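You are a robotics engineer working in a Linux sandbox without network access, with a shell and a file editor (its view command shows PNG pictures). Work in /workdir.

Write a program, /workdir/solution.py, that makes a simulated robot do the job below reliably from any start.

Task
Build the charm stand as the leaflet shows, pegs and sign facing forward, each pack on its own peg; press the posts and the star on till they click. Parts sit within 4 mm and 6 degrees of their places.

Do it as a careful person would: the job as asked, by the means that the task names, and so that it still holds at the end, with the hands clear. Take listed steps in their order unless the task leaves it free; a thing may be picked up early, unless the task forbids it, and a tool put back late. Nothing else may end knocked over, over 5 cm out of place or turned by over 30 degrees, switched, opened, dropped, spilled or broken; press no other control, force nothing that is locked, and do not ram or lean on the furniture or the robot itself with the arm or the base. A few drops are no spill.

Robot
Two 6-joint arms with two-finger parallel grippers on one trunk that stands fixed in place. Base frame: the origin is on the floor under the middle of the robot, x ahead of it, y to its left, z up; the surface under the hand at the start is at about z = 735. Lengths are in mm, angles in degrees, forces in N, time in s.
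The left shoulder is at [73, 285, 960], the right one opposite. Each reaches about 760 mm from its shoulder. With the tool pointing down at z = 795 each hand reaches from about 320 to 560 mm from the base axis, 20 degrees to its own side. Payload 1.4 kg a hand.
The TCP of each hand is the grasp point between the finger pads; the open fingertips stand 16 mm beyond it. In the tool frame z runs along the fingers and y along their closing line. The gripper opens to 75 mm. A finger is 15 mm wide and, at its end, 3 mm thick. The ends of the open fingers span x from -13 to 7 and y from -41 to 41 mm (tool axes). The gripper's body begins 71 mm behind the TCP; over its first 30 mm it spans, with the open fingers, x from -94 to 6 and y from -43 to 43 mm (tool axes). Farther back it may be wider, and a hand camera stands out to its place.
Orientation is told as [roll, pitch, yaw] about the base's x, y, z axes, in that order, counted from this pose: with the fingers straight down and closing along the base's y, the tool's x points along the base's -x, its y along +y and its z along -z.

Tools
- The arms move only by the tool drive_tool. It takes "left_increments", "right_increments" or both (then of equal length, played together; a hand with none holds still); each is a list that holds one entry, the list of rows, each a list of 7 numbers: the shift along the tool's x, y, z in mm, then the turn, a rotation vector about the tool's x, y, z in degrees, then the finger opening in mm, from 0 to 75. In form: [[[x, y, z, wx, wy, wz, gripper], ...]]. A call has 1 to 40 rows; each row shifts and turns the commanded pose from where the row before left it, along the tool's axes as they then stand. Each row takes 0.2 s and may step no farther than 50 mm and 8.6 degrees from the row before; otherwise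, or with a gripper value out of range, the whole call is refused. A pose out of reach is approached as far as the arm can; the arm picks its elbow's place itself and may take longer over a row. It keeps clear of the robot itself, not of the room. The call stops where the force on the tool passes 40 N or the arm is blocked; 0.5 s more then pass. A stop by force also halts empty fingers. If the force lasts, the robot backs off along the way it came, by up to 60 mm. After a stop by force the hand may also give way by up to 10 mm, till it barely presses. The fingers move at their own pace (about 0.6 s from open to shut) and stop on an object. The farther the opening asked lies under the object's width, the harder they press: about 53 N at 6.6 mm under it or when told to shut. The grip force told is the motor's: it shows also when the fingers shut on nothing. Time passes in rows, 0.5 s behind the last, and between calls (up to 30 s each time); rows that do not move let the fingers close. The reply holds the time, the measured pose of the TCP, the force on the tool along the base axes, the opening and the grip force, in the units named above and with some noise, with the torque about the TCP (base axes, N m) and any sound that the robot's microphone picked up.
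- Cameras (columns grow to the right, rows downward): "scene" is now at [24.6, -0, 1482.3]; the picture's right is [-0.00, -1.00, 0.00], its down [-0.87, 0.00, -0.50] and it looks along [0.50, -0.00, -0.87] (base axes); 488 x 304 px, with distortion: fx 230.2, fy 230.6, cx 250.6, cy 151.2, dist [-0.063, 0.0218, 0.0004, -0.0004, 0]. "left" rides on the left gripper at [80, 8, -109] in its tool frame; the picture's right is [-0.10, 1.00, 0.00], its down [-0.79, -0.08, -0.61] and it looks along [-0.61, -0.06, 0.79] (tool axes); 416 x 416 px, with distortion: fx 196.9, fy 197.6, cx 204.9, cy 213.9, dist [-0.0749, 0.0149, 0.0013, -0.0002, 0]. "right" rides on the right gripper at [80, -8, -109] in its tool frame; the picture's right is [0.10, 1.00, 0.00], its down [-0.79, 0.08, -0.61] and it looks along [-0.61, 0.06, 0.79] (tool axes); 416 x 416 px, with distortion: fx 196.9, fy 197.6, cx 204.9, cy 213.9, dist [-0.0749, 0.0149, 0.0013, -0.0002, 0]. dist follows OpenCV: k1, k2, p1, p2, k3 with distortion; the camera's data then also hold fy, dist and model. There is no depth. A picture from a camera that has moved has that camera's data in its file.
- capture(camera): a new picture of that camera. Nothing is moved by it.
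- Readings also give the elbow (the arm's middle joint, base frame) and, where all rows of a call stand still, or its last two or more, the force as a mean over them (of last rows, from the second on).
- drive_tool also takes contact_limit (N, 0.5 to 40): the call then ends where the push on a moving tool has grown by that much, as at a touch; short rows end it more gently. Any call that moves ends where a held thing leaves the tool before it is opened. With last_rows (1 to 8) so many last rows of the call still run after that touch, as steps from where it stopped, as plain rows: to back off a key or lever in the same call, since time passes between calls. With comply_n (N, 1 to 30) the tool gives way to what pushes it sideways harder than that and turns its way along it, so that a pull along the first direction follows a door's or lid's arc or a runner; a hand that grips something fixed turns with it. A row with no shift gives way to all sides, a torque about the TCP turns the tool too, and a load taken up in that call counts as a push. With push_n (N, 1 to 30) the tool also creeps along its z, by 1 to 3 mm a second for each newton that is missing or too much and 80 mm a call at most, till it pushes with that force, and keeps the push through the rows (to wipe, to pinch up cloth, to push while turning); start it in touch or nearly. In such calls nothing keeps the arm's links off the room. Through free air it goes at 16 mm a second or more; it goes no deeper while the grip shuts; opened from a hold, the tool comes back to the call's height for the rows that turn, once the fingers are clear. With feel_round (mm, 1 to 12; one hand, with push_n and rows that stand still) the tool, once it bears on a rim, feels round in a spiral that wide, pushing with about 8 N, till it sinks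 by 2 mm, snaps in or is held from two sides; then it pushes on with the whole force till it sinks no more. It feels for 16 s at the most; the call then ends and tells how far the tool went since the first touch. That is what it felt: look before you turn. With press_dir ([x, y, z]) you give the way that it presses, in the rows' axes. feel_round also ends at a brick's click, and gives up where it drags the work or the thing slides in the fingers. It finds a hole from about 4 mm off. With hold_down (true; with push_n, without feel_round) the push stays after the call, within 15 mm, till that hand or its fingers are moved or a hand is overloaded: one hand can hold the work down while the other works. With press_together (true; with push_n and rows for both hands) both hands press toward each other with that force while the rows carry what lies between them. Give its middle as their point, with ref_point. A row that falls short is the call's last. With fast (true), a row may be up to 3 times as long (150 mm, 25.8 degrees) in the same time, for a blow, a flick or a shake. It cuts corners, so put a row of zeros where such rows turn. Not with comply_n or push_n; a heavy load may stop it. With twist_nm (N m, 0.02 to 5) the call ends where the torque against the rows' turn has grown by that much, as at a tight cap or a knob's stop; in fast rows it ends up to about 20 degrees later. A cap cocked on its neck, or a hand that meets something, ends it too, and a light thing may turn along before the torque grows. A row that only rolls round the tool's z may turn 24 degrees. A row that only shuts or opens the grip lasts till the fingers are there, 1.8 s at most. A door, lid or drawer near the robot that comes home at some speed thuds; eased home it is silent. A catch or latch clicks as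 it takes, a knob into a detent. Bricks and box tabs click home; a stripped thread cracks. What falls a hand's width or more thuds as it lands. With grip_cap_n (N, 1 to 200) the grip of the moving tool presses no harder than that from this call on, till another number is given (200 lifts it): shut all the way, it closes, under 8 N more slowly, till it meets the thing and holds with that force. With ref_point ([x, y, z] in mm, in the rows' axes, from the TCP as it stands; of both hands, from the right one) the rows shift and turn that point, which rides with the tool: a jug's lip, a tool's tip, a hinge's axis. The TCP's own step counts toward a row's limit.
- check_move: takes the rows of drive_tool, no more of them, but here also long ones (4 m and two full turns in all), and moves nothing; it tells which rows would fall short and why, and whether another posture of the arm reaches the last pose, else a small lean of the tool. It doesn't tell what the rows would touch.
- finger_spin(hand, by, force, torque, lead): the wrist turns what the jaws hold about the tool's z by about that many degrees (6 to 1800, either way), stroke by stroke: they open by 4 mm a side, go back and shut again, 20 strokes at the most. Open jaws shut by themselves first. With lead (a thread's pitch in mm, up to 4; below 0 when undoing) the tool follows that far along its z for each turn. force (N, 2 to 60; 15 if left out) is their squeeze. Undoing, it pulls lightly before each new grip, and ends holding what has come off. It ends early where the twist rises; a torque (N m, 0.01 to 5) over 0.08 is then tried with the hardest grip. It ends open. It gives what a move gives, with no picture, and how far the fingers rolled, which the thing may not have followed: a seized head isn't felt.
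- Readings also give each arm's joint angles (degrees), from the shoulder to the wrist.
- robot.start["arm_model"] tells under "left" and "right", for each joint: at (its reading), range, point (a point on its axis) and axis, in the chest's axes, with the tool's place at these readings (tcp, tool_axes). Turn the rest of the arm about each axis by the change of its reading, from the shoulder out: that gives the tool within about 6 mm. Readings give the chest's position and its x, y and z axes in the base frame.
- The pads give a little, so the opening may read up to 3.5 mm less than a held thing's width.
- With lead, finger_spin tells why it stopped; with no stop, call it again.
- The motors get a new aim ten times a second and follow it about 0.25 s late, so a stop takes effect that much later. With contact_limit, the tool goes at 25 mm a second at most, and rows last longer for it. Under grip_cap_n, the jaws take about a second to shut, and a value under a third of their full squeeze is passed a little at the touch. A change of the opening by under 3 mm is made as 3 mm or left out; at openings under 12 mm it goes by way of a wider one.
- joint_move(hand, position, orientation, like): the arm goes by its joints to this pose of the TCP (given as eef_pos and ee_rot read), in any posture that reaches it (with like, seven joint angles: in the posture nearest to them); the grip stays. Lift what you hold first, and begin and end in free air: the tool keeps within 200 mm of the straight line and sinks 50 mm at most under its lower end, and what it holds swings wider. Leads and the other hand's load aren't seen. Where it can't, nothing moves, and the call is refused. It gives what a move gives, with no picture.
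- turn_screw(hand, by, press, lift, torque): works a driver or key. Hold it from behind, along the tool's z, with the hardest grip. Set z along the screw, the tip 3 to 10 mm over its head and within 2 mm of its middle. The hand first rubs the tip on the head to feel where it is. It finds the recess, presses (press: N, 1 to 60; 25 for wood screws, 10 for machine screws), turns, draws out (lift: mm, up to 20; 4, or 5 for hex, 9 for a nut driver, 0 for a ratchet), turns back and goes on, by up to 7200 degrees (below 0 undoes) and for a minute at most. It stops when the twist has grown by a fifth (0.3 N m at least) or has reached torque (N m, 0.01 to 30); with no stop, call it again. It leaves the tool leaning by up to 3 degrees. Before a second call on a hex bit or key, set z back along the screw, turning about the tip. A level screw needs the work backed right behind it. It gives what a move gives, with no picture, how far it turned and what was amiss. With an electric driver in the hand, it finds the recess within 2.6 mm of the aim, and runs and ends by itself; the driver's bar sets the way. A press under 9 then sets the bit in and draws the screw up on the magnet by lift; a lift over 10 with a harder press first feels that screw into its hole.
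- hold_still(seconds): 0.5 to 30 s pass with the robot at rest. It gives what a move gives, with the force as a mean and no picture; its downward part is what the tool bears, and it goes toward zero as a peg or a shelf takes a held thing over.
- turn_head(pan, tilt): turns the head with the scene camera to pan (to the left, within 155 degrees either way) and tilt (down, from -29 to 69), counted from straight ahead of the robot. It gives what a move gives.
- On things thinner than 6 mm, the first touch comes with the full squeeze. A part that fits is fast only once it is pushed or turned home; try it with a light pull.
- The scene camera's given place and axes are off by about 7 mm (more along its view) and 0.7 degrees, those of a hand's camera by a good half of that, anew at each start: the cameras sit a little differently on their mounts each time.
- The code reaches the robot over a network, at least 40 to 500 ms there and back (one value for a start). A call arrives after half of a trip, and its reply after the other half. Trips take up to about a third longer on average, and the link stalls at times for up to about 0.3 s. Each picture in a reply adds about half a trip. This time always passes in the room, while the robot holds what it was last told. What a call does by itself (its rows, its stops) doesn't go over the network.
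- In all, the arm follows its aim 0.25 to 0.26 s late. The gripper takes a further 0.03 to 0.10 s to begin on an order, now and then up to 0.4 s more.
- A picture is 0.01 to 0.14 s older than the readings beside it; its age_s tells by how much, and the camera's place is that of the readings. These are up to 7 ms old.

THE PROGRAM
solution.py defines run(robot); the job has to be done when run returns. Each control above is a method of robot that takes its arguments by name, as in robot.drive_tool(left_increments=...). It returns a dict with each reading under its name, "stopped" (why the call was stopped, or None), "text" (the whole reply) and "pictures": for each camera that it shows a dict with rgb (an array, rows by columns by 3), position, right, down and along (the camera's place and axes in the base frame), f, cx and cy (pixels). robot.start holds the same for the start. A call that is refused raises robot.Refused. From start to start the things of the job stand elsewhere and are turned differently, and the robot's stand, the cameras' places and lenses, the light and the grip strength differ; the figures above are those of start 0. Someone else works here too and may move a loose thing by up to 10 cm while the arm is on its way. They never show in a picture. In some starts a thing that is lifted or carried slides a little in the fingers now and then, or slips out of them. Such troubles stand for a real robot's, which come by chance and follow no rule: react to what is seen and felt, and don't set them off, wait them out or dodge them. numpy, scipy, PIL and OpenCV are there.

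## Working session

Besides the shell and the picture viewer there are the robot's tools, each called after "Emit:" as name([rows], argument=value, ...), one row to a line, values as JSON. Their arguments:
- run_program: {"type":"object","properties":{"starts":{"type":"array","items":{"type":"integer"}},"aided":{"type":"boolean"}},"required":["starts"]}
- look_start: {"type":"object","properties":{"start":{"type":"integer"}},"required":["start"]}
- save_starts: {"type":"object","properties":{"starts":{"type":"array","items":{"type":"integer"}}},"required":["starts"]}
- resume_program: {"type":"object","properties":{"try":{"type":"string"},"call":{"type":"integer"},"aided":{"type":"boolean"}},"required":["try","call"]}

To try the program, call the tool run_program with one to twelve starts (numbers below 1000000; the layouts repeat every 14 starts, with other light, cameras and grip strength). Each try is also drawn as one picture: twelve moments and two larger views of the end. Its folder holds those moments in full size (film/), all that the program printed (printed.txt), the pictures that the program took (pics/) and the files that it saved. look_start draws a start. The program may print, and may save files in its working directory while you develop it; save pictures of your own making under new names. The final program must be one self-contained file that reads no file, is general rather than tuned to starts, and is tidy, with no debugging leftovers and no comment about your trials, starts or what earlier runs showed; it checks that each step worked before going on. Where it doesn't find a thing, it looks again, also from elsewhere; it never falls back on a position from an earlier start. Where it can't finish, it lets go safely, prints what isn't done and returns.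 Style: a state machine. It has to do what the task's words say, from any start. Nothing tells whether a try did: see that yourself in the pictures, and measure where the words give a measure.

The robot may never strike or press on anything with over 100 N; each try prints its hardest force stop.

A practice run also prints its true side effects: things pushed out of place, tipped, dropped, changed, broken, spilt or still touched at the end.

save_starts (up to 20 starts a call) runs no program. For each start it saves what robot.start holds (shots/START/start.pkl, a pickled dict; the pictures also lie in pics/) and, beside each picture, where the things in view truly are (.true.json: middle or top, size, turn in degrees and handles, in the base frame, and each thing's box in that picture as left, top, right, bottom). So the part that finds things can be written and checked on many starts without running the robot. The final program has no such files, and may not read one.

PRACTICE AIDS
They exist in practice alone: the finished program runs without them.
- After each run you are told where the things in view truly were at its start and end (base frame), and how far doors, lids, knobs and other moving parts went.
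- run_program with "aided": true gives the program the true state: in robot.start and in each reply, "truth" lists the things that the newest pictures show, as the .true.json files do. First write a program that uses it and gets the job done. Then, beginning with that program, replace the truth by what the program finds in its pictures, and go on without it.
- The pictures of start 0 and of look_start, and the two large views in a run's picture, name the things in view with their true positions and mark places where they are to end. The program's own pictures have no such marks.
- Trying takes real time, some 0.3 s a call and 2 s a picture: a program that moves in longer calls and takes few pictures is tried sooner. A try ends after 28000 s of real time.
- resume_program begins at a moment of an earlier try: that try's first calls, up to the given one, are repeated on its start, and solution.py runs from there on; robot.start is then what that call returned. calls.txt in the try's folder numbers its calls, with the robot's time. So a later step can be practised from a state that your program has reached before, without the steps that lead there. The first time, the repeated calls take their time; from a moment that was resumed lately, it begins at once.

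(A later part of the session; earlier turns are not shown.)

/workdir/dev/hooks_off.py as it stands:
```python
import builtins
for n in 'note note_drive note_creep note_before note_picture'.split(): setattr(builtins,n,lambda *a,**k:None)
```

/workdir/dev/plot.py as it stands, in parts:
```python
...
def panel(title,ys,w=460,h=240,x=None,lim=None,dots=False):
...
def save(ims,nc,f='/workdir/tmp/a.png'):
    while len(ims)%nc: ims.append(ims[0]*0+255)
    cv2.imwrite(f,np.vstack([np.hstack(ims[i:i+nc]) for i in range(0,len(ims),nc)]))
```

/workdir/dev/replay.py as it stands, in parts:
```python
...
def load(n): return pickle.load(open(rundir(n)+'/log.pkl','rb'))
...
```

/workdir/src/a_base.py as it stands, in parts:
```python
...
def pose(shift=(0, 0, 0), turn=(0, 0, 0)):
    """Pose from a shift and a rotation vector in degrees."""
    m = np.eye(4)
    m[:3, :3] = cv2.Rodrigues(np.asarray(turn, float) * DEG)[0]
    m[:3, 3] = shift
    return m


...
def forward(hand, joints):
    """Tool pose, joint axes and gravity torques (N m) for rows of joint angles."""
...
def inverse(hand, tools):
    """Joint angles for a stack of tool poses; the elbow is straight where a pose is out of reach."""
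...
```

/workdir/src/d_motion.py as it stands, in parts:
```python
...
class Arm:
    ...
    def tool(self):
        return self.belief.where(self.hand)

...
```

```bash
cd /workdir && for s in 12 5 0 7; do tail -1 runs/013_start$s/out.txt; done; grep -E "move|sits|SETBACK|LOST|rethink|jump|seek|closed" runs/013_start12/out.txt | tail -n +17 | cut -c1-215
```

```text
475 776 real 908.64 cpu 133.79
816 1180 real 1437.19 cpu 175.88
988 1658 real 1909.06 cpu 252.52
745 1378 real 1387.62 cpu 173.88
23 67 move post post0@112 <right w22 at[ 538. -397.  780.] pitch22 yaw-28 open42 back[-14.   7.  52.] c0.1> <right w22 at[446.  11. 798.] pitch22 yaw90 open42 back[  0. -15.  52.] c0.1>
32 84 closed 21.20
54 115 sits post 0.69 [-0.1  0.2  0.6] [-0.1  0.1 -0.1]
54 115 move post post0@-112 <right w22 at[ 543. -293.  780.] pitch29 yaw68 open42 back[ -7. -19.  50.] c0.2> <right w22 at[ 448. -214.  798.] pitch29 yaw90 open42 back[  0. -20.  50.] c0.3>
64 131 closed 21.20
94 167 sits post 0.55 [-0.1  0.1  0.5] [-0.1  0.  -0. ]
94 167 move rail rail0@0 <left w22 at[407. 270. 755.] pitch29 yaw-85 open42 back[-2. 20. 50.] c0.0> <left w22 at[447. -60. 839.] pitch29 yaw-90 open42 back[-0. 20. 50.] c0.0>
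104 187 closed 20.90
129 218    jump blue pack [ 4.5  0.5 -0. ] [ 0.  -0.  13.4] 0.64 0.70
129 218 sits rail 0.37 [-0.  -0.2  0.2] [-0.  -1.3 -0. ]
129 218 move yellow pack pack0@0 <right w40 at[ 320. -215.  759.] pitch37 yaw35 open60 back[ 0.  0. 45.] c0.1> <right w40 at[410. -97. 794.] pitch37 yaw0 open60 back[-24.   0.  47.] c0.9>
140 242 closed 39.20
158 267 sits yellow pack 1.52 [-1.5 -0.3 -0.4] [-0.2  0.1 -0.1]
158 267 move red pack pack0@66 <right w40 at[ 441. -309.  770.] pitch29 yaw20 open60 back[-19.  -7.  50.] c0.7> <right w40 at[409. -31. 805.] pitch29 yaw0 open60 back[-20.  -0.  50.] c2.6>
167 286 closed 38.90
188 314 sits red pack 0.93 [ 0.1 -0.5 -0.7] [-0.1 -0.7 -0.3]
188 314 move blue pack pack0@-66 <right w40 at[ 492. -478.  769.] pitch37 yaw1 open52 back[-24.  -1.  47.] c3.1> <right w40 at[ 409. -162.  804.] pitch37 yaw0 open52 back[-24.   0.  47.] c1.7>
190 322    jump blue pack [-3.7  2.4 -0. ] [  0.    0.  -12.4] 0.68 0.93
190 322 move blue pack pack0@-66 <right w40 at[ 489. -475.  770.] pitch30 yaw-11 open60 back[-20.   4.  50.] c1.7> <right w40 at[ 409. -162.  805.] pitch30 yaw0 open60 back[-20.   0.  50.] c2.6>
198 335 closed 38.90
223 368 sits blue pack 1.64 [-1.3 -0.1 -1. ] [-0.1  0.  -0.5]
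223 368 move post post1@112 <right w22 at[ 528. -239.  781.] pitch22 yaw-7 open42 back[-15.   2.  52.] c0.1> <right w22 at[440.  16. 879.] pitch22 yaw0 open42 back[-16.  -0.  52.] c0.2>
233 384 closed 21.20
256 414 sits post 0.68 [0.1 0.1 0.6] [-0.1  0.1  0. ]
256 414 move post post1@-112 <right w22 at[ 608. -458.  780.] pitch29 yaw-4 open42 back[-20.   1.  50.] c0.2> <right w22 at[ 446. -213.  878.] pitch30 yaw90 open42 back[  0. -20.  50.] c0.3>
266 432 closed 21.20
290 463 sits post 0.77 [-0.3  0.3  0.6] [-0.1  0.1  0. ]
290 463 move rail rail1@0 <left w22 at[537. 257. 755.] pitch37 yaw-88 open42 back[-0. 24. 47.] c0.9> <left w22 at[446. -57. 919.] pitch37 yaw-90 open42 back[-0. 24. 47.] c0.2>
301 484 closed 20.90
323 514 sits rail 0.56 [ 0.1 -0.4  0.1] [ 0.1 -1.  -0. ]
323 514 move green pack pack1@-66 <right w40 at[ 285. -478.  759.] pitch37 yaw15 open60 back[-23.  -6.  47.] c0.1> <right w40 at[ 411. -162.  874.] pitch37 yaw0 open60 back[-24.  -0.  47.] c0.9>
333 537 closed 39.20
352 563 sits green pack 0.32 [-0.4 -0.3 -0.2] [-0.2  0.5 -0. ]
352 563 move purple pack pack1@0 <right w40 at[ 456. -409.  759.] pitch37 yaw7 open60 back[-24.  -3.  47.] c0.1> <right w40 at[409. -96. 874.] pitch37 yaw0 open52 back[-24.  -0.  47.] c2.0>
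361 582 closed 39.20
381 611 sits purple pack 0.83 [-0.1 -0.1 -0.8] [-0.1  0.1 -0.3]
381 611 move pink pack pack1@66 <right w40 at[ 296. -352.  778.] pitch22 yaw32 open60 back[-13.  -8.  52.] c3.0> <right w40 at[407. -30. 893.] pitch22 yaw0 open60 back[-15.  -0.  52.] c3.3>
390 629 closed 39.20
417 664 sits pink pack 1.49 [-0.5 -0.4 -0.9] [-0.1 -0.6  1.1]
417 664 move sign sign1@0 <left w20 at[641. 200. 757.] pitch52 yaw-60 open40 back[-16.  27.  39.] c0.8> <left w20 at[445. -90. 935.] pitch52 yaw-90 open40 back[-0. 32. 39.] c2.5>
427 685 closed 19.40
431 692 SETBACK the sign does not show in the hand
434 694 SETBACK the sign does not show in the hand
436 694 SETBACK the sign does not show in the hand
438 694 SETBACK the sign does not show in the hand
440 694 SETBACK the sign does not show in the hand
444 700 LOST sign
448 709 seek sign (0.95 0.98 0.80) [591.6 -96.5 745. ]/-8
450 716 seek sign (0.97 1.00 1.00) [592.  -97.8 745. ]/-8
450 716 move star None <right w8 at[546. -86. 767.] pitch29 yaw73 open28 back[ -6. -19.  50.] c0.0> <right w8 at[476. 117. 767.] pitch29 yaw30 open28 back[ 0.  0. 45.] c0.0>
460 743 closed 7.60
475 776 sits post 0.26 [-0.   0.2  0.1] [-0.   0.  -0.1]
475 776 sits post 0.23 [ 0.1 -0.1  0.2] [-0.  -0.  -0.1]
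475 776 sits rail 0.70 [ 0.4 -0.3  0.3] [-0.  -1.1  0.1]
475 776 sits red pack 0.96 [ 0.1 -0.1 -0.9] [ 0.2 -0.3 -0.2]
475 776 sits yellow pack 1.81 [-0.3 -0.1 -1.7] [-0.7  0.8  0.1]
475 776 sits blue pack 1.59 [-1.4 -0.2 -0.8] [0.1 0.1 0. ]
475 776 sits post 0.47 [0.2 0.2 0.4] [-0.   0.1  0. ]
475 776 sits post 0.45 [0.2 0.1 0.4] [-0.1  0.1 -0. ]
475 776 sits rail 1.23 [ 0.4 -0.3  1. ] [-0.  -2.6  0. ]
475 776 sits pink pack 1.89 [-0.7 -0.3 -0.8] [ 0.1 -1.   1. ]
475 776 sits purple pack 1.24 [-0.4 -0.3 -1.1] [-0.1 -0.2 -0.2]
475 776 sits green pack 0.95 [ 0.1 -0.4 -0.9] [-0.1 -0.3  0.1]
```

View /workdir/runs/013_start5/film.png

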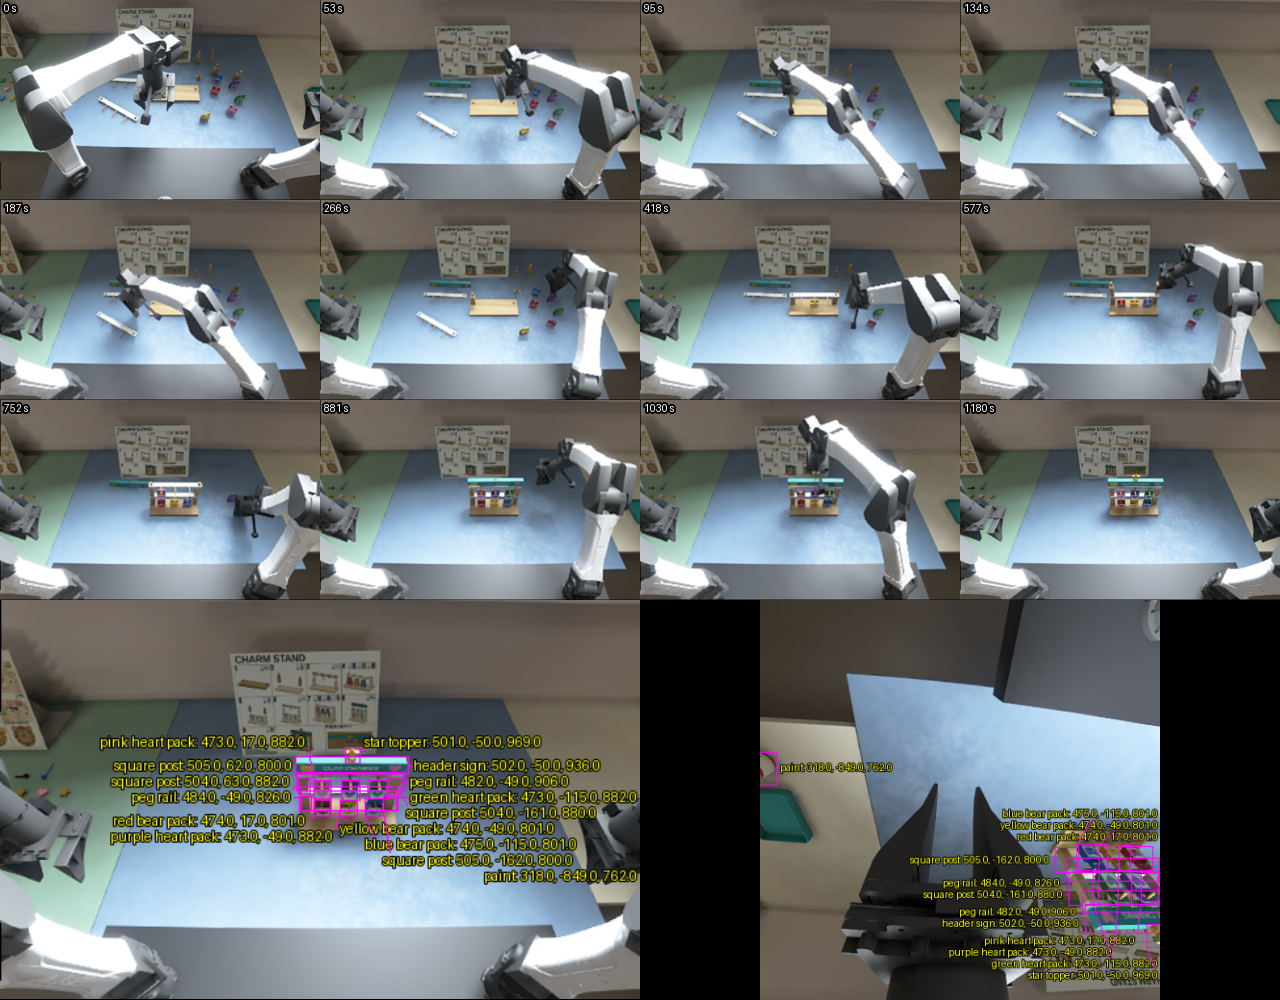

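```bash
cd /workdir && sed -i "s#def rundir(n): .*#def rundir(n): return sorted(glob.glob('/workdir/runs/%03d_start%s'%(int(str(n).split(':')[0]),(str(n)+':*').split(':')[1])))[0]#" dev/replay.py && awk '$1>=417 && $1<=432' runs/013_start12/out.txt | cut -c1-200; python3 dev/replay.py 13:12 "[419,421,430,431]" 1.5 2 "(0,60,416,416)"
```

```text
417 664   pic right *foot:84/100/66 *pink:84/100/97
417 664 sits pink pack 1.49 [-0.5 -0.4 -0.9] [-0.1 -0.6  1.1]
417 664 STATE choose
417 664 STATE plan
417 664 move sign sign1@0 <left w20 at[641. 200. 757.] pitch52 yaw-60 open40 back[-16.  27.  39.] c0.8> <left w20 at[445. -90. 935.] pitch52 yaw-90 open40 back[-0. 32. 39.] c2.5>
417 664 STATE reach
420 674   pic left foot:88/100/36 *sign:97/91/87
422 678   pic left foot:86/99/31 *sign:96/84/78 blue:72/0/54!
422 678 STATE grasp
422 678    creep 53.90 [-0.5 -0.8  0.3] [-0.3 -0.8 -0.7] 0.90
423 680    creep 20.07 [ 1.4  2.4 -1.1] [ 0.3 -0.4  0.4] 0.00
424 682    creep 8.11 [-0.4  0.5 -0.5] [ 0.3 -0.3  0.4] 0.10
425 683    creep 3.83 [-0.2 -0.3  0.1] [ 0.3 -0.4  0.4] 0.30
426 684    creep 0.76 [ 0.3  0.5 -0.2] [ 0.3 -0.3  0.4] 1.20
427 685 closed 19.40
428 687 STATE carry
430 692   pic left 
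431 692   pic left 
431 692 SETBACK the sign does not show in the hand
431 692 STATE recover
```

View /workdir/tmp/a.png

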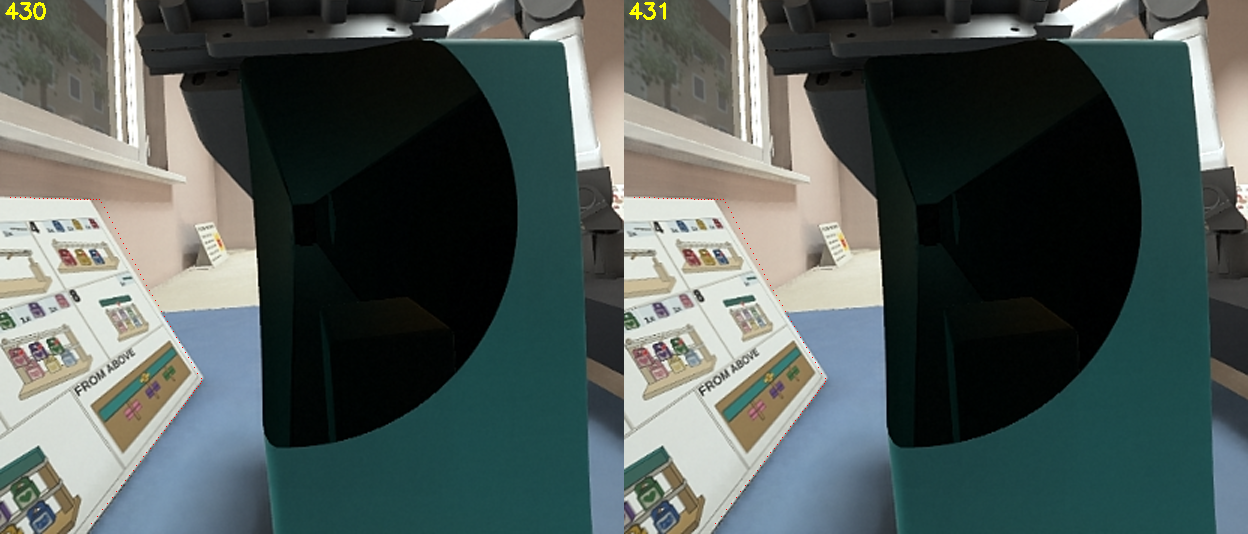

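```bash
cd /workdir && for s in 5 0 7; do echo == $s; grep -E "SETBACK|move|rethink" runs/013_start$s/out.txt | grep -B1 -E "SETBACK" | grep -v '^--' | cut -c1-200 | head -24; done; grep -B14 -m2 "get to its" runs/013_start5/out.txt | cut -c1-150
```

```text
== 5
23 65 move post post0@112 <right w22 at[ 631. -286.  794.] pitch29 yaw39 open42 back[-15. -13.  50.] c0.9> <right w22 at[512.  62. 812.] pitch29 yaw0 open42 back[-20.  -0.  50.] c0.9>
61 123 SETBACK the right arm does not get to its place
63 124 rethink post post0@112 <right w22 at[513.  62. 811.] pitch28 yaw0 open42 back[-19.   0.  50.] c2.9>
77 142 SETBACK the right arm does not get to its place
79 143 rethink post post0@112 <right w22 at[512.  62. 811.] pitch28 yaw0 open42 back[-19.   0.  50.] c4.4>
99 169 SETBACK the right arm does not get to its place
189 293 move rail rail0@0 <right w22 at[378. 216. 755.] pitch30 yaw61 open42 back[-10. -18.  50.] c0.4> <right w22 at[517. -88. 839.] pitch29 yaw90 open42 back[  0. -20.  50.] c0.0>
221 335 SETBACK the rail does not go on
597 869 move star star1@0 <right w8 at[ 594. -195.  766.] pitch44 yaw73 open28 back[ -8. -27.  43.] c0.5> <right w8 at[514. -56. 981.] pitch44 yaw91 open28 back[ -0. -28.  43.] c3.0>
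621 910 SETBACK the star does not go on
623 912 rethink star star1@0 <right w8 at[517. -54. 980.] pitch46 yaw91 open28 back[ -1. -29.  43.] c4.9>
635 925 SETBACK the star does not go on
637 927 rethink star star1@0 <right w8 at[514. -53. 980.] pitch46 yaw91 open28 back[ -1. -29.  43.] c6.4>
649 941 SETBACK the star does not go on
663 961 move star star1@0 <right w32.4 at[356. -56. 763.] pitch29 yaw-39 open52 back[-15.  13.  50.] c0.5> <right w32.4 at[509. -48. 977.] pitch31 yaw0 open52 back[-21.   0.  49.] c3.6>
696 1006 SETBACK the right arm does not get to its place
698 1008 rethink star star1@0 <right w32.4 at[509. -48. 978.] pitch30 yaw0 open52 back[-20.   0.  49.] c4.8>
712 1026 SETBACK the star does not go on
714 1027 rethink star star1@0 <right w32.4 at[507. -49. 978.] pitch30 yaw0 open52 back[-21.   0.  49.] c6.3>
730 1046 SETBACK the star does not go on
744 1066 move star star1@0 <right w8 at[356. -65. 767.] pitch37 yaw48 open28 back[-16. -18.  47.] c0.2> <right w8 at[511. -54. 981.] pitch37 yaw91 open28 back[ -1. -27.  36.] c6.8>
764 1098 SETBACK the star does not go on
== 0
96 185 move rail rail0@0 <left w22 at[340. 257. 755.] pitch29 yaw-68 open42 back[-7. 19. 50.] c0.0> <left w22 at[464. -62. 839.] pitch29 yaw-90 open42 back[-0. 20. 50.] c0.0>
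139 251 SETBACK the rail does not go on
610 1053 move star star1@0 <right w32.4 at[ 567. -274.  763.] pitch22 yaw38 open52 back[-12. -10.  52.] c0.8> <right w32.4 at[ 460. -102.  978.] pitch22 yaw0 open52 back[-15.  -0.  52.] c2.3>
630 1085 SETBACK the star does not go on
632 1087 rethink star star1@0 <right w32.4 at[ 461. -101.  978.] pitch21 yaw1 open52 back[-15.   0.  52.] c3.8>
652 1115 SETBACK the star does not go on
654 1118 rethink star star1@0 <right w32.4 at[ 463. -102.  976.] pitch24 yaw0 open52 back[-16.  -0.  51.] c5.9>
676 1148 SETBACK the star does not go on
689 1173 move star star1@0 <right w32.4 at[ 569. -152.  763.] pitch22 yaw59 open52 back[ -8. -13.  52.] c0.8> <right w32.4 at[ 462. -101.  978.] pitch23 yaw0 open52 back[-16.  -0.  52.] c6.9>
715 1217 SETBACK the star does not go on
717 1219 rethink star star1@0 <right w32.4 at[461. -99. 978.] pitch22 yaw0 open52 back[-15.  -1.  52.] c8.6>
727 1234 SETBACK the star does not go on
729 1236 rethink star star1@0 <right w32.4 at[ 461. -100.  978.] pitch22 yaw0 open52 back[-15.  -1.  52.] c10.0>
739 1252 SETBACK the star does not go on
752 1275 move star star1@0 <right w32.4 at[ 570. -184.  763.] pitch22 yaw60 open52 back[ -7. -13.  52.] c0.8> <right w32.4 at[ 463. -101.  978.] pitch23 yaw0 open52 back[-16.  -0.  52.] c11.4>
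773 1312 SETBACK the star does not go on
775 1314 rethink star star1@0 <right w32.4 at[ 462. -101.  978.] pitch23 yaw0 open52 back[-16.  -1.  52.] c13.1>
789 1334 SETBACK the right arm does not get to its place
791 1336 rethink star star1@0 <right w32.4 at[ 462. -101.  978.] pitch22 yaw0 open52 back[-16.  -1.  52.] c14.6>
824 1383 SETBACK the star does not go on
838 1408 move star star1@0 <right w32.4 at[ 570. -151.  763.] pitch22 yaw60 open52 back[ -8. -13.  52.] c0.8> <right w32.4 at[ 463. -100.  978.] pitch23 yaw0 open52 back[-16.  -0.  52.] c15.9>
878 1472 SETBACK the star does not go on
880 1474 rethink star star1@0 <right w32.4 at[ 464. -100.  976.] pitch25 yaw0 open52 back[-17.  -1.  51.] c18.4>
890 1490 SETBACK the star does not go on
== 7
48 115 move post post0@112 <left w22 at[567. -73. 779.] pitch37 yaw-8 open42 back[-24.   3.  47.] c0.6> <left w22 at[517. 157. 797.] pitch37 yaw-90 open42 back[ 0. 24. 47.] c0.7>
64 145 SETBACK the left arm does not get to its place
106 224 move post post0@-112 <right w22 at[ 623. -289.  780.] pitch22 yaw-7 open42 back[-15.   2.  52.] c0.1> <right w22 at[514. -77. 798.] pitch22 yaw89 open42 back[ -0. -15.  52.] c0.1>
122 250 SETBACK the right arm does not get to its place
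264 491 move red pack None <right w40 at[ 557. -133.  761.] pitch14 yaw-4 open60 back[-10.   1.  54.] c0.9> <right w40 at[ 358. -124.  761.] pitch14 yaw60 open60 back[-5. -9. 54.] c0.7>
280 520 SETBACK the right arm does not get to its place
467 825 move pink pack pack1@66 <right w40 at[ 404. -250.  758.] pitch45 yaw39 open60 back[-22. -18.  43.] c0.3> <right w40 at[480. 106. 873.] pitch45 yaw0 open60 back[-28.   0.  43.] c0.3>
479 855 SETBACK the right arm was stopped: stopped in row 7 (right hand): the held thing left the tool; the commanded pose is now the measured one
485 866 move purple pack pack1@0 <right w40 at[ 510. -223.  758.] pitch44 yaw4 open60 back[-28.  -2.  43.] c0.3> <right w40 at[479.  40. 873.] pitch45 yaw0 open60 back[-28.   0.  43.] c0.3>
496 891 SETBACK the right arm was stopped: stopped in row 10 (right hand): the held thing left the tool; the commanded pose is now the measured one
570 1017 move star None <left w8 at[600. 125. 765.] pitch52 yaw-90 open28 back[ 0. 32. 39.] c1.0> <left w8 at[595. 303. 765.] pitch52 yaw-30 open28 back[-27.  16.  39.] c0.8>
587 1052 SETBACK the fingers missed the star
593 1066 move star None <left w8 at[604. 122. 767.] pitch37 yaw-88 open28 back[-1. 24. 47.] c1.2> <left w8 at[595. 303. 767.] pitch37 yaw-30 open28 back[-21.  12.  47.] c0.2>
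609 1099 SETBACK the left arm does not get to its place
613 1110 move star None <left w8 at[604. 123. 765.] pitch52 yaw-90 open28 back[ 0. 32. 39.] c2.6> <left w8 at[596. 304. 765.] pitch52 yaw-50 open28 back[-20.  24.  39.] c0.8>
629 1138 SETBACK the left arm does not get to its place
633 1148 move star None <left w8 at[604. 123. 767.] pitch37 yaw-90 open28 back[ 0. 24. 47.] c3.0> <left w8 at[595. 303. 767.] pitch37 yaw-30 open28 back[-21.  12.  47.] c0.2>
649 1181 SETBACK the left arm does not get to its place
653 1190 move star None <left w8 at[604. 123. 765.] pitch52 yaw-90 open28 back[ 0. 32. 39.] c4.1> <left w8 at[596. 304. 765.] pitch52 yaw-50 open28 back[-20.  24.  39.] c0.8>
669 1221 SETBACK the left arm does not get to its place
673 1230 move star None <left w8 at[602. 116. 766.] pitch-14 yaw90 open28 back[-0. 12. 43.] c3.0> <left w8 at[601. 298. 766.] pitch-15 yaw110 open28 back[-4. 10. 54.] c1.5>
689 1268 SETBACK the left arm does not get to its place
48 106   pic right *foot:96/100/47 *post:84/100/84
48 106 line_up [-1.2 -0.6 -3.1] [-0.2 -0.4 -0.3]
49 108    creep 4.57 [ 0.1 -0.3  0. ] [0.2 0.  0.3] -0.90
50 109    creep -1.13 [4.3 3.8 0. ] [ 1.  -0.8  0.3] -0.60
51 110    creep -1.37 [0.9 0.3 0. ] [0.2 0.2 0.2] -1.40
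52 111    creep 2.37 [-2.6 -1.8  0. ] [-0.3  0.7  0.3] -0.30
53 112    creep -2.20 [0.9 1.2 0. ] [0.  0.3 0.3] -0.50
54 114    creep 4.13 [-3.1 -3.   0. ] [-0.7  1.1  0.3] -0.70
55 115    creep 5.61 [-2.6 -1.   0. ] [-0.1  0.4  0.3] 0.10
56 116    creep -1.47 [3.2 3.4 0. ] [ 0.6 -0.4  0.2] 2.10
57 118    creep 4.01 [-2.4 -1.7  0. ] [-0.   0.3  0.2] -0.90
58 119    creep -1.54 [2.1 1.8 0. ] [ 0.6 -0.3  0.2] 1.90
59 120    creep 3.68 [-2.1 -2.2  0. ] [-0.   0.4  0.2] -0.80
60 122    creep -3.15 [0.3 1.1 0. ] [ 0.2 -0.1  0.3] 1.00
61 123 SETBACK the right arm does not get to its place
--
65 127   pic right *foot:96/100/44 *post:89/100/84
65 127 STATE fit_on
65 127    creep 17.09 [-1.7 -2.2  0. ] [-0.2  0.5 -0.6] -0.20
66 129    creep 1.29 [3.4 3.1 0. ] [ 0.8 -0.5 -0.6] 0.10
67 130    creep 1.19 [0.6 1.  0. ] [ 0. -0. -0.] -0.50
68 131    creep 3.61 [-1.2 -1.6  0. ] [-0.4  0.4 -0.1] 0.60
69 132    creep -2.38 [0.5 0.6 0. ] [-0.2  0.2  0. ] 0.50
70 133    creep -0.10 [-1.2 -1.   0. ] [-0.5  0.5  0. ] -0.50
71 134    creep 0.25 [-0.7 -0.   0. ] [-0.4  0.4  0.1] -0.10
72 135    creep -1.12 [1.4 1.2 0. ] [-0.2  0.2  0. ] -0.70
73 136    creep 4.09 [-2.8 -2.6  0. ] [-0.8  0.9  0. ] -0.60
74 138    creep 4.60 [-1.  -0.6  0. ] [-0.1  0.1  0.1] -0.50
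75 139    creep -1.14 [3.9 2.9 0. ] [ 0.6 -0.7  0.1] 2.10
76 140    creep 1.77 [-2.7 -2.4  0. ] [-0.1  0.   0.1] 0.30
77 142 SETBACK the right arm does not get to its place
```

```bash
cd /workdir && cat dev/plot.py; cat > tmp/j1.py <<'EOF'
import sys;sys.path.insert(0,'/workdir/dev')
from replay import *
def moves(run):
    out={'left':[],'right':[]}
    for e in load(run):
        if e['kind']!='drive': continue
        T=forward(e['hand'],e['aim']).tool[0]
        for r in e['rows']: T=T@pose(r[:3],r[3:6])
        new=inverse(e['hand'],T)[0]
        out[e['hand']].append(dict(call=e['call'],a0=e['aim'],a1=new,q1=e['joints'],n=len(e['rows']),F=np.array(e['reply'][e['hand']+'_wrist_force']),stop=e['reply']['stopped'],w=e['reply'][e['hand']+'_gripper_width'],opt=e['options'],t=e['reply']['time']))
    for h in out:
        for a,b in zip(out[h],out[h][1:]): b['q0']=a['q1'];b['F0']=a['F'];b['prev']=a
        out[h]=[m for m in out[h][1:] if abs(m['a0']-m['prev']['a1']).max()<.01 and not m['stop']]
    return out
if __name__=='__main__':
    M={r:moves('13:%d'%r) for r in (12,5,0,7)};pickle.dump(M,open('tmp/moves.pkl','wb'))
    for r in M:
      for h in M[r]:
        L=np.array([m['a1']-m['q1'] for m in M[r][h] if abs(m['F'][2])<4]);print(r,h,len(L),'lead 5%',np.percentile(L,5,0),'95%',np.percentile(L,95,0))
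EOF
python3 tmp/j1.py
```

```text
import numpy as np,cv2
COL=[(0,0,220),(0,150,0),(220,0,0),(0,140,200),(180,0,180),(150,150,0),(0,0,0)]
def panel(title,ys,w=460,h=240,x=None,lim=None,dots=False):
    im=np.full((h,w,3),255,np.uint8);ys=np.array(ys,float);ys=ys[:,None] if ys.ndim==1 else ys
    lo,hi=lim or (np.nanmin(ys),np.nanmax(ys));hi+=1e-6;x=np.arange(len(ys)) if x is None else np.array(x,float)
    step=10**np.floor(np.log10((hi-lo)/2));step*=2 if (hi-lo)/step>10 else 1
    Y=lambda v:(h-10-(v-lo)/(hi-lo)*(h-30))
    for g in np.arange(np.ceil(lo/step),hi/step)*step:
        cv2.line(im,(35,int(Y(g))),(w,int(Y(g))),(150,)*3 if abs(g)<1e-9 else (225,)*3);cv2.putText(im,'%g'%round(g,4),(0,int(Y(g))+4),0,.4,(0,0,0))
    for k in range(ys.shape[1]):
        p=np.c_[38+(x-x.min())/(np.ptp(x)+1e-9)*(w-45),Y(ys[:,k])];p=p[np.isfinite(p).all(1)].astype(np.int32)
        if not dots: cv2.polylines(im,[p],False,COL[k],1,cv2.LINE_AA)
        for q in p: cv2.circle(im,tuple(map(int,q)),1+dots,COL[k],-1)
    cv2.putText(im,title,(40,13),0,.5,(0,0,0));return im
def save(ims,nc,f='/workdir/tmp/a.png'):
    while len(ims)%nc: ims.append(ims[0]*0+255)
    cv2.imwrite(f,np.vstack([np.hstack(ims[i:i+nc]) for i in range(0,len(ims),nc)]))
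12 left 77 lead 5% [-0.14 -1.37 -0.3  -2.43 -0.6  -0.54] 95% [0.15 0.33 2.54 0.31 0.55 0.45]
12 right 267 lead 5% [-0.08 -0.43 -0.26 -1.38 -0.63 -0.57] 95% [0.28 0.54 0.87 0.38 0.5  0.64]
5 left 108 lead 5% [-0.11 -0.49 -0.59 -1.31 -0.66 -0.55] 95% [0.13 0.47 0.78 0.73 0.52 0.45]
5 right 496 lead 5% [-0.44 -0.37 -1.3  -1.2  -0.73 -0.92] 95% [0.   0.97 0.65 0.76 0.53 0.43]
0 left 160 lead 5% [-0.19 -0.46 -1.04 -1.12 -0.6  -0.51] 95% [0.15 0.63 0.45 0.7  0.48 0.71]
0 right 567 lead 5% [-0.1  -1.03 -0.49 -1.86 -0.52 -0.51] 95% [0.28 0.48 1.92 0.3  0.59 0.63]
7 left 268 lead 5% [-0.17 -1.92 -0.67 -2.64 -0.78 -1.02] 95% [0.22 0.47 4.93 0.55 0.74 0.45]
7 right 304 lead 5% [-0.24 -0.32 -3.21 -0.88 -0.54 -0.58] 95% [0.12 1.66 0.26 1.46 0.57 0.5 ]
```

```bash
cd /workdir && cat > tmp/j2.py <<'EOF'
import sys;sys.path.insert(0,'/workdir/dev')
from replay import *
from plot import *
M=pickle.load(open('tmp/moves.pkl','rb'));ims=[]
for r,h in ((5,'right'),(7,'left'),(0,'right')):
    m=M[r][h];A=forward(h,np.array([x['a1'] for x in m])).tool;Q=forward(h,np.array([x['q1'] for x in m])).tool;c=[x['call'] for x in m]
    ims+=[panel('%d %s lead xyz'%(r,h),(A-Q)[:,:3,3],660,300,c,(-15,15)),panel('lead J1..J4',np.array([x['a1']-x['q1'] for x in m])[:,:4],660,300,c,(-4,5))]
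save(ims,2)
EOF
python3 tmp/j2.py
```

```text
(no output)
```

View /workdir/tmp/a.png

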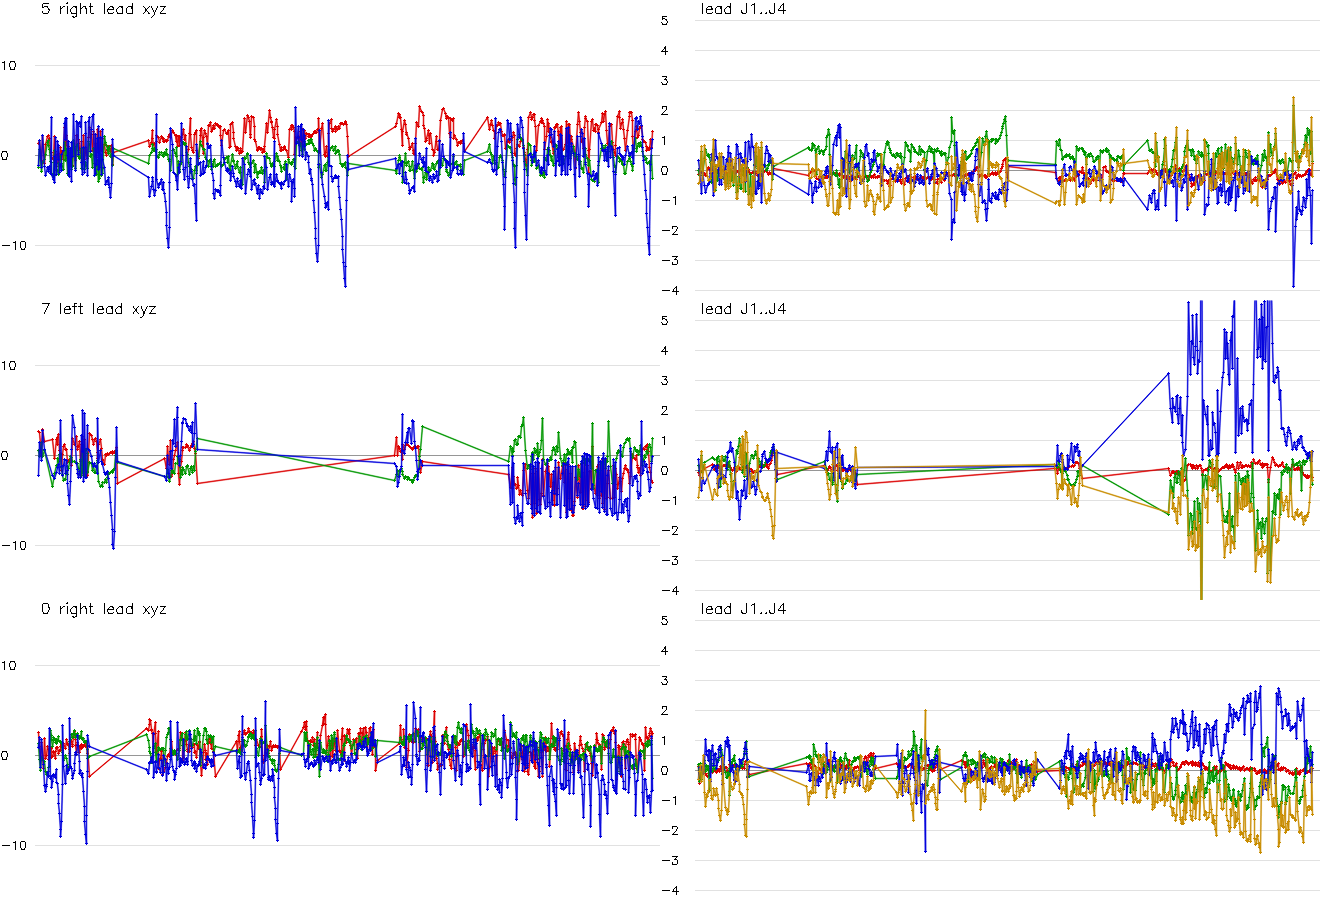

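```bash
cd /workdir && cat > tmp/j3.py <<'EOF'
import sys;sys.path.insert(0,'/workdir/dev')
from replay import *
M=pickle.load(open('tmp/moves.pkl','rb'))
r,h,a,b=int(sys.argv[1]),sys.argv[2],int(sys.argv[3]),int(sys.argv[4])
f=lambda v:' '.join('%5.2f'%x for x in v)
for m in M[r][h]:
    if a<=m['call']<=b: print(m['call'],m['n'],'cmd',f(m['a1']-m['a0']),'| got',f(m['q1']-m['q0']),'| lead',f(m['a1']-m['q1']))
print(m['q1'])
EOF
python3 tmp/j3.py 5 right 44 77; python3 tmp/j3.py 7 left 597 609
```

```text
44 3 cmd  0.02  0.74 -1.82  1.08  0.01  0.02 | got  0.01  0.18 -1.31  0.70  0.01 -0.01 | lead  0.02  0.43 -0.47  0.55  0.33  0.23
45 3 cmd  0.02 -0.35  1.26 -0.90  0.01  0.02 | got  0.02 -0.02  0.69 -0.10 -0.01  0.01 | lead  0.02  0.10  0.09 -0.25  0.35  0.24
46 3 cmd  0.00  0.95 -1.87  0.92  0.00  0.00 | got -0.01  0.63 -1.28  0.11  0.00  0.07 | lead  0.03  0.42 -0.50  0.55  0.35  0.17
47 3 cmd  0.01 -0.78  1.62 -0.83  0.00  0.01 | got  0.05 -0.14  0.66 -0.03  0.03  0.01 | lead -0.01 -0.22  0.46 -0.25  0.32  0.17
49 3 cmd -0.01  0.06 -1.93  1.87 -0.00 -0.01 | got -0.02  0.11 -1.88  1.52 -0.02 -0.00 | lead -0.00 -0.27  0.42  0.10  0.34  0.17
50 2 cmd -0.02 -0.10  0.83 -0.73 -0.01 -0.02 | got -0.01 -0.23  1.53 -0.21  0.00 -0.00 | lead -0.02 -0.14 -0.29 -0.42  0.32  0.15
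51 4 cmd -0.11 -1.10  2.37 -2.63 -0.35 -0.36 | got  0.04 -0.83  1.97 -2.41  0.00 -0.08 | lead -0.17 -0.42  0.11 -0.64 -0.03 -0.13
52 2 cmd -0.03  0.34 -0.98  0.63 -0.01 -0.03 | got -0.08  0.11 -0.88  0.03  0.01 -0.01 | lead -0.12 -0.19  0.01 -0.04 -0.05 -0.15
53 4 cmd  0.04 -1.23  2.95 -1.70  0.02  0.04 | got  0.02 -0.85  2.59 -1.17 -0.01  0.01 | lead -0.11 -0.56  0.37 -0.56 -0.02 -0.12
54 3 cmd  0.02  0.56 -1.59  1.04  0.01  0.02 | got  0.04  0.16 -1.48  0.27  0.02  0.01 | lead -0.13 -0.17  0.26  0.20 -0.03 -0.11
55 4 cmd -0.13  1.42 -2.91  2.64 -0.39 -0.31 | got -0.14  1.47 -3.42  2.79 -0.11 -0.10 | lead -0.11 -0.22  0.77  0.06 -0.31 -0.31
56 4 cmd  0.09 -1.16  3.05 -1.85  0.03  0.09 | got  0.07 -0.95  3.24 -1.18 -0.01 -0.01 | lead -0.10 -0.44  0.58 -0.61 -0.27 -0.21
57 4 cmd  0.03  2.12 -4.50  2.39  0.01  0.03 | got  0.01  1.43 -3.83  1.41  0.03 -0.01 | lead -0.08  0.25 -0.10  0.37 -0.29 -0.18
58 4 cmd  0.03 -1.33  3.18 -1.84  0.01  0.03 | got  0.05 -0.74  2.53 -0.91  0.00  0.01 | lead -0.10 -0.34  0.56 -0.56 -0.28 -0.16
59 4 cmd -0.01  1.27 -2.85  1.58 -0.00 -0.01 | got  0.01  0.74 -2.43  0.79 -0.01 -0.03 | lead -0.11  0.19  0.14  0.22 -0.27 -0.14
60 4 cmd -0.01 -1.39  3.31 -1.92 -0.01 -0.01 | got -0.11 -0.86  3.13 -1.77 -0.10  0.01 | lead -0.01 -0.34  0.32  0.08 -0.18 -0.17
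61 3 cmd  0.05  0.43 -1.56  1.15  0.02  0.05 | got  0.09  0.16 -1.33  0.87 -0.01  0.00 | lead -0.05 -0.07  0.09  0.35 -0.15 -0.12
62 4 cmd -0.12 -2.48  1.35 -0.63 -0.60 -1.49 | got -0.07 -2.04  1.34  0.12 -0.21 -1.11 | lead -0.10 -0.51  0.09 -0.40 -0.55 -0.50
64 5 cmd  0.01  2.37 -4.07  2.99  0.72  1.50 | got -0.05  1.64 -3.85  2.17  0.00  0.52 | lead -0.04  0.22 -0.13  0.42  0.17  0.48
66 5 cmd -0.03 -1.36  5.00 -3.65 -0.01 -0.03 | got -0.01 -0.39  4.02 -2.28 -0.00 -0.01 | lead -0.06 -0.76  0.85 -0.95  0.16  0.46
67 3 cmd -0.05 -0.26  0.73 -1.21  0.00  0.58 | got -0.07 -0.31  0.79 -1.21 -0.00  0.50 | lead -0.04 -0.71  0.79 -0.95  0.17  0.54
68 2 cmd  0.02  0.48 -0.67  0.20  0.01  0.02 | got  0.06 -0.01 -0.40 -0.20  0.01  0.01 | lead -0.08 -0.23  0.53 -0.56  0.17  0.56
69 3 cmd -0.02 -0.76  2.06 -1.30 -0.01 -0.02 | got -0.04 -0.48  2.21 -1.40  0.00  0.09 | lead -0.06 -0.51  0.38 -0.46  0.16  0.44
70 2 cmd  0.01  0.28 -1.08  0.81  0.00  0.01 | got  0.01  0.03 -0.48  0.01  0.01  0.01 | lead -0.06 -0.27 -0.23  0.34  0.15  0.44
71 2 cmd  0.01 -0.59  1.15 -0.56  0.00  0.01 | got -0.04 -0.24  0.36 -0.02 -0.02 -0.02 | lead -0.01 -0.62  0.56 -0.20  0.17  0.47
72 2 cmd  0.04 -0.20  0.44 -0.23  0.01  0.04 | got  0.05 -0.19  0.59 -0.02 -0.00  0.02 | lead -0.02 -0.63  0.41 -0.41  0.19  0.49
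73 3 cmd -0.00  0.69 -1.36  0.66 -0.00 -0.00 | got  0.00  0.22 -1.36  0.14  0.01 -0.02 | lead -0.03 -0.15  0.41  0.11  0.18  0.51
74 4 cmd -0.00  1.61 -3.26  2.86 -0.01 -0.03 | got -0.01  1.40 -3.12  2.78  0.01  0.02 | lead -0.02  0.06  0.27  0.19  0.15  0.46
75 3 cmd  0.02 -0.48  1.56 -1.08  0.01  0.02 | got  0.07 -0.23  1.50 -0.17 -0.01  0.09 | lead -0.07 -0.19  0.33 -0.71  0.18  0.39
76 4 cmd -0.05  2.19 -4.36  2.15 -0.02 -0.05 | got -0.05  1.91 -4.21  1.28  0.00 -0.00 | lead -0.06  0.09  0.18  0.16  0.16  0.35
77 4 cmd  0.00 -1.69  3.42 -1.72  0.00  0.00 | got  0.01 -0.90  2.70 -1.21  0.01  0.10 | lead -0.07 -0.71  0.90 -0.35  0.15  0.25
[-41.06  -0.7  107.98  73.49  91.07 -44.71]
598 6 cmd  0.51 -3.12  8.73 -5.99  0.06  0.63 | got  0.51 -3.84 11.12 -6.51 -0.01  0.11 | lead  0.18 -1.46  3.18 -2.13 -0.04 -0.20
599 4 cmd  0.51  2.81 -4.11  0.90  0.06  0.64 | got  0.57  2.86 -5.21  0.81 -0.01  0.39 | lead  0.12 -1.51  4.28 -2.03  0.02  0.05
600 5 cmd  0.18 -1.80  5.41 -3.74  0.02  0.22 | got  0.26 -1.21  5.48 -3.22  0.00  0.29 | lead  0.04 -2.10  4.22 -2.56  0.04 -0.02
601 4 cmd  0.33  2.26 -3.72  1.20  0.04  0.41 | got  0.22  2.06 -4.65  1.02 -0.09  0.29 | lead  0.15 -1.90  5.15 -2.38  0.17  0.10
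602 5 cmd  0.11 -2.24  5.78 -3.62  0.02  0.13 | got  0.12 -2.42  7.18 -3.52  0.02  0.13 | lead  0.14 -1.72  3.75 -2.48  0.17  0.10
603 5 cmd  0.27  2.70 -5.00  2.09  0.03  0.34 | got  0.32  2.03 -4.77  1.32  0.00  0.40 | lead  0.09 -1.05  3.53 -1.71  0.20  0.04
604 4 cmd -0.02 -1.23  3.44 -2.19 -0.00 -0.03 | got  0.01 -0.34  2.87 -1.22 -0.00  0.00 | lead  0.06 -1.94  4.10 -2.69  0.19  0.01
605 4 cmd  0.21  2.06 -4.02  1.79  0.03  0.27 | got  0.12  2.08 -5.10  1.61 -0.03  0.19 | lead  0.15 -1.97  5.19 -2.51  0.25  0.08
606 5 cmd  0.03 -2.35  5.40 -3.06  0.00  0.04 | got  0.08 -2.39  6.61 -3.00  0.01  0.10 | lead  0.10 -1.93  3.97 -2.57  0.24  0.02
607 5 cmd  0.16  2.44 -4.97  2.40  0.02  0.20 | got  0.20  1.47 -4.22  1.20  0.01  0.20 | lead  0.07 -0.96  3.22 -1.37  0.25  0.02
608 4 cmd -0.11 -1.61  3.87 -2.17 -0.02 -0.13 | got -0.16 -0.85  3.43 -0.99 -0.02 -0.01 | lead  0.12 -1.72  3.66 -2.55  0.26 -0.11
609 5 cmd  0.18  2.28 -4.79  2.36  0.02  0.23 | got  0.15  1.69 -4.73  1.67  0.01 -0.01 | lead  0.15 -1.12  3.60 -1.86  0.26  0.13
[-41.91   0.31 106.22  72.82  93.32 -38.82]
```

```bash
cd /workdir && awk '$1>=208 && $1<=221' runs/013_start5/out.txt | cut -c1-130 | grep -v STATE; echo;  awk '$1>=128 && $1<=139' runs/013_start0/out.txt | cut -c1-130| grep -v STATE; echo; grep -E "line_up|lower|SETB|snap|sits|eased" runs/013_start5/out.txt | awk '$1>=600 && $1<815' | cut -c1-100
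```

```text
208 321   pic right *foot:78/99/38 *rail:91/100/72
208 321 line_up [-1.4  1.6  1.1 -0.4  1.6  0.4] [ 0.2 -0.3  0.3]
209 323    creep 6.45 [-1.4 -2.5  0. ] [-0.3  0.7 -0.2] -0.60
210 324    creep 6.05 [-0.  -0.8  0. ] [-0.2  0.  -0.3] -1.00
211 325    creep 3.67 [ 0.9 -1.1  0. ] [-0.1 -0.3 -0.3] -0.60
212 326    creep 0.29 [ 2.3 -0.6  0. ] [-0.  -0.5 -0.3] 0.00
213 327    creep -2.26 [ 2.2 -0.6  0. ] [ 0.  -0.3 -0. ] 2.30
214 328    creep 0.73 [-1.6 -0.3  0. ] [-0.2  0.3  0.1] -0.90
215 329    creep 0.91 [-2.   0.2  0. ] [-0.2  0.3  0.2] -1.30
216 330    creep 0.93 [-0.7 -1.   0. ] [-0.1  0.1  0.1] -1.70
217 331    creep 0.71 [-0.4 -0.2  0. ] [-0.1  0.   0.1] -0.60
218 331   pic right *foot:84/100/37 *rail:91/100/72
218 331 line_up [ 0.9 -0.2  1.2  0.8 -0.2  0.8] [ 0.1 -0.2 -0. ]
218 331 lower [ 0.9 -0.2 32.7  0.8 -0.2 32.3] 0.00
219 333 lower [-1.2 -1.2 29.1 -1.4 -1.2 29.5] 0.10
220 334 lower [-1.3 -1.6 28.  -1.6 -1.6 28.6] 7.30
221 335 lower [-1.7 -1.2 26.9 -1.8 -1.2 27.4] 10.30
221 335 SETBACK the rail does not go on

128 238    creep 4.27 [-3.6  2.5  0. ] [0.6 1.  0.1] -1.20
129 239    creep 3.25 [-2.1 -0.2  0. ] [-0.1  0.1 -0.2] -1.10
130 240    creep -3.95 [ 3.2 -3.2  0. ] [-0.7 -0.9 -0.2] 0.90
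131 242    creep -1.57 [ 1.2 -1.7  0. ] [-0.3 -0.5 -0.2] -1.30
132 243    creep -0.27 [ 0.9 -0.3  0. ] [ 0.   0.  -0.1] -0.10
133 244    creep -0.01 [0.3 0.3 0. ] [ 0.1  0.1 -0.1] 0.00
134 244   pic left *foot:88/99/34 *rail:84/93/69
134 244 line_up [ 0.5  0.4 -0.5  0.9  0.4 -0.3] [-0.1 -0.3  0.1]
134 244 lower [ 0.5  0.4 31.   0.9  0.4 31.2] 0.00
135 246 lower [ 1.6 -0.4 31.   2.1 -0.4 31.8] -0.40
136 248 lower [ 2.3 -1.4 29.2  2.6 -1.4 30.6] -0.20
137 249 lower [ 1.8 -1.2 27.1  2.1 -1.2 28.4] 3.40
138 250 lower [ 1.7 -1.3 25.4  2.2 -1.3 26.7] 7.50
139 251 lower [ 1.7 -1.6 24.6  2.1 -1.6 26.5] 9.70
139 251 SETBACK the rail does not go on

616 904 line_up [-0.7 -0.3 -0.9] [-0.6  0.5  0. ]
616 904 lower [-0.7 -0.3 10.6] 0.00
617 906 lower [0.4 0.  9. ] 2.20
618 907 lower [1.1 0.6 8.3] 4.10
619 908 lower [1.1 1.8 7.9] 5.90
620 909 lower [1.  2.6 7.4] 7.20
621 910 lower [1.2 3.  6.9] 9.60
621 910 SETBACK the star does not go on
629 919 line_up [-0.4  0.1 -1. ] [-0.1 -0.  -0. ]
629 919 lower [-0.4  0.1 10.5] 0.00
630 920 lower [-0.3  0.7  9. ] 1.40
631 922 lower [-0.7  1.6  8.8] 1.80
632 922 lower [-1.1  2.7  8.3] 3.80
633 924 lower [-0.9  3.1  7.5] 6.90
634 924 lower [1.4 4.8 7.4] 7.80
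635 925 lower [1.6 5.6 6.6] 9.20
635 925 SETBACK the star does not go on
643 934 line_up [ 0.   0.1 -0.2] [-0.9  0.5  0.2]
643 934 lower [ 0.   0.1 11.3] 0.00
644 936 lower [0.1 0.3 9.2] 1.10
645 937 lower [1.2 1.  8.5] 1.10
646 938 lower [1.9 2.3 8. ] 3.60
647 939 lower [2.2 3.3 7.5] 5.30
648 940 lower [2.8 3.8 7.2] 7.50
649 941 lower [3.6 4.6 6.8] 9.90
649 941 SETBACK the star does not go on
658 956 lower [-0.4 -0.8  3.4] 0.00
659 957 lower [-0.5 -0.8  0.2] -0.60
660 958 lower [ 0.3 -0.  -0.2] 0.00
683 991 line_up [-1.  -0.9 -1.4] [-0.3  0.3 -0.1]
696 1006 SETBACK the right arm does not get to its place
709 1022 line_up [ 0.3  0.4 -0.3] [-0.1  0.4 -0.1]
709 1022 lower [ 0.3  0.4 11.2] 0.00
710 1024 lower [ 1.1 -0.5  9. ] 4.80
711 1025 lower [2.3 0.4 8.5] 5.00
712 1026 lower [4.1 0.8 8. ] 8.80
712 1026 SETBACK the star does not go on
722 1036 line_up [-1.8  0.5 -1.3] [ 0.2  0.4 -0.1]
727 1042 line_up [-0.9  1.   1.4] [ 0.4  0.  -0.1]
727 1042 lower [-0.9  1.  12.9] 0.00
728 1044 lower [-0.5  1.6 10.9] 1.80
729 1046 lower [3.2 2.3 9.1] 6.10
730 1046 lower [6.1 2.3 8.7] 8.30
730 1046 SETBACK the star does not go on
739 1060 lower [-0.8 -0.2  3.6] 0.00
740 1062 lower [-0.8 -0.3  1.4] 0.60
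741 1062 lower [-0.7 -0.5  0.9] 4.10
760 1092 line_up [-0.7 -0.3 -0. ] [-0.5  0.4 -0.5]
760 1092 lower [-0.7 -0.3 11.5] 0.00
761 1094 lower [1.7 0.7 8.7] 2.50
762 1095 lower [2.8 1.8 8.2] 2.20
763 1097 lower [3.4 2.8 7.6] 8.00
764 1098 lower [3.9 3.2 7.1] 10.10
764 1098 SETBACK the star does not go on
772 1112 lower [-0.3  0.1  5.1] 0.00
773 1113 lower [-0.4  0.5  3.4] -0.40
774 1114 lower [-0.8  0.3  1.1] -1.10
775 1115 lower [ 0.3  0.5 -0.5] 0.70
795 1144 line_up [-0.  -0.1 -1.4] [-0.1  0.  -0.1]
795 1144 lower [-0.  -0.1 10.1] 0.00
796 1146 lower [-0.8  0.2  7.4] -0.30
797 1148 lower [-0.9 -0.2  3.7] -0.60
798 1149 lower [-0.8  0.2  2. ] -0.10
799 1150 lower [0.5 0.4 1.8] 2.10
800 1151 lower [1.  1.  1.4] 2.20
800 1151 lower [1.  1.  1.4] 2.20
801 1152 lower [1.2 1.7 1. ] 3.50
802 1153 lower [1.3 1.7 0.6] 2.00
803 1154 lower [1.6 2.2 0.4] 6.90
804 1155 lower [ 2.   2.2 -0.6] 7.70
805 1156 lower [ 2.5  2.7 -1. ] 9.70
806 1157 lower [ 2.4  3.  -1.4] 10.80
807 1158 lower [ 2.5  2.9 -1.7] 10.30
808 1158    reply {'heard': 'snap'}
808 1158 lower [ 2.2  2.8 -2.4] 13.90
809 1160 eased [ 2.5  2.9 -2. ] 7.00
812 1163 sits star 1.64 [-1.3  0.1  0.7] [ 0.1 -0.6  0.2]
```

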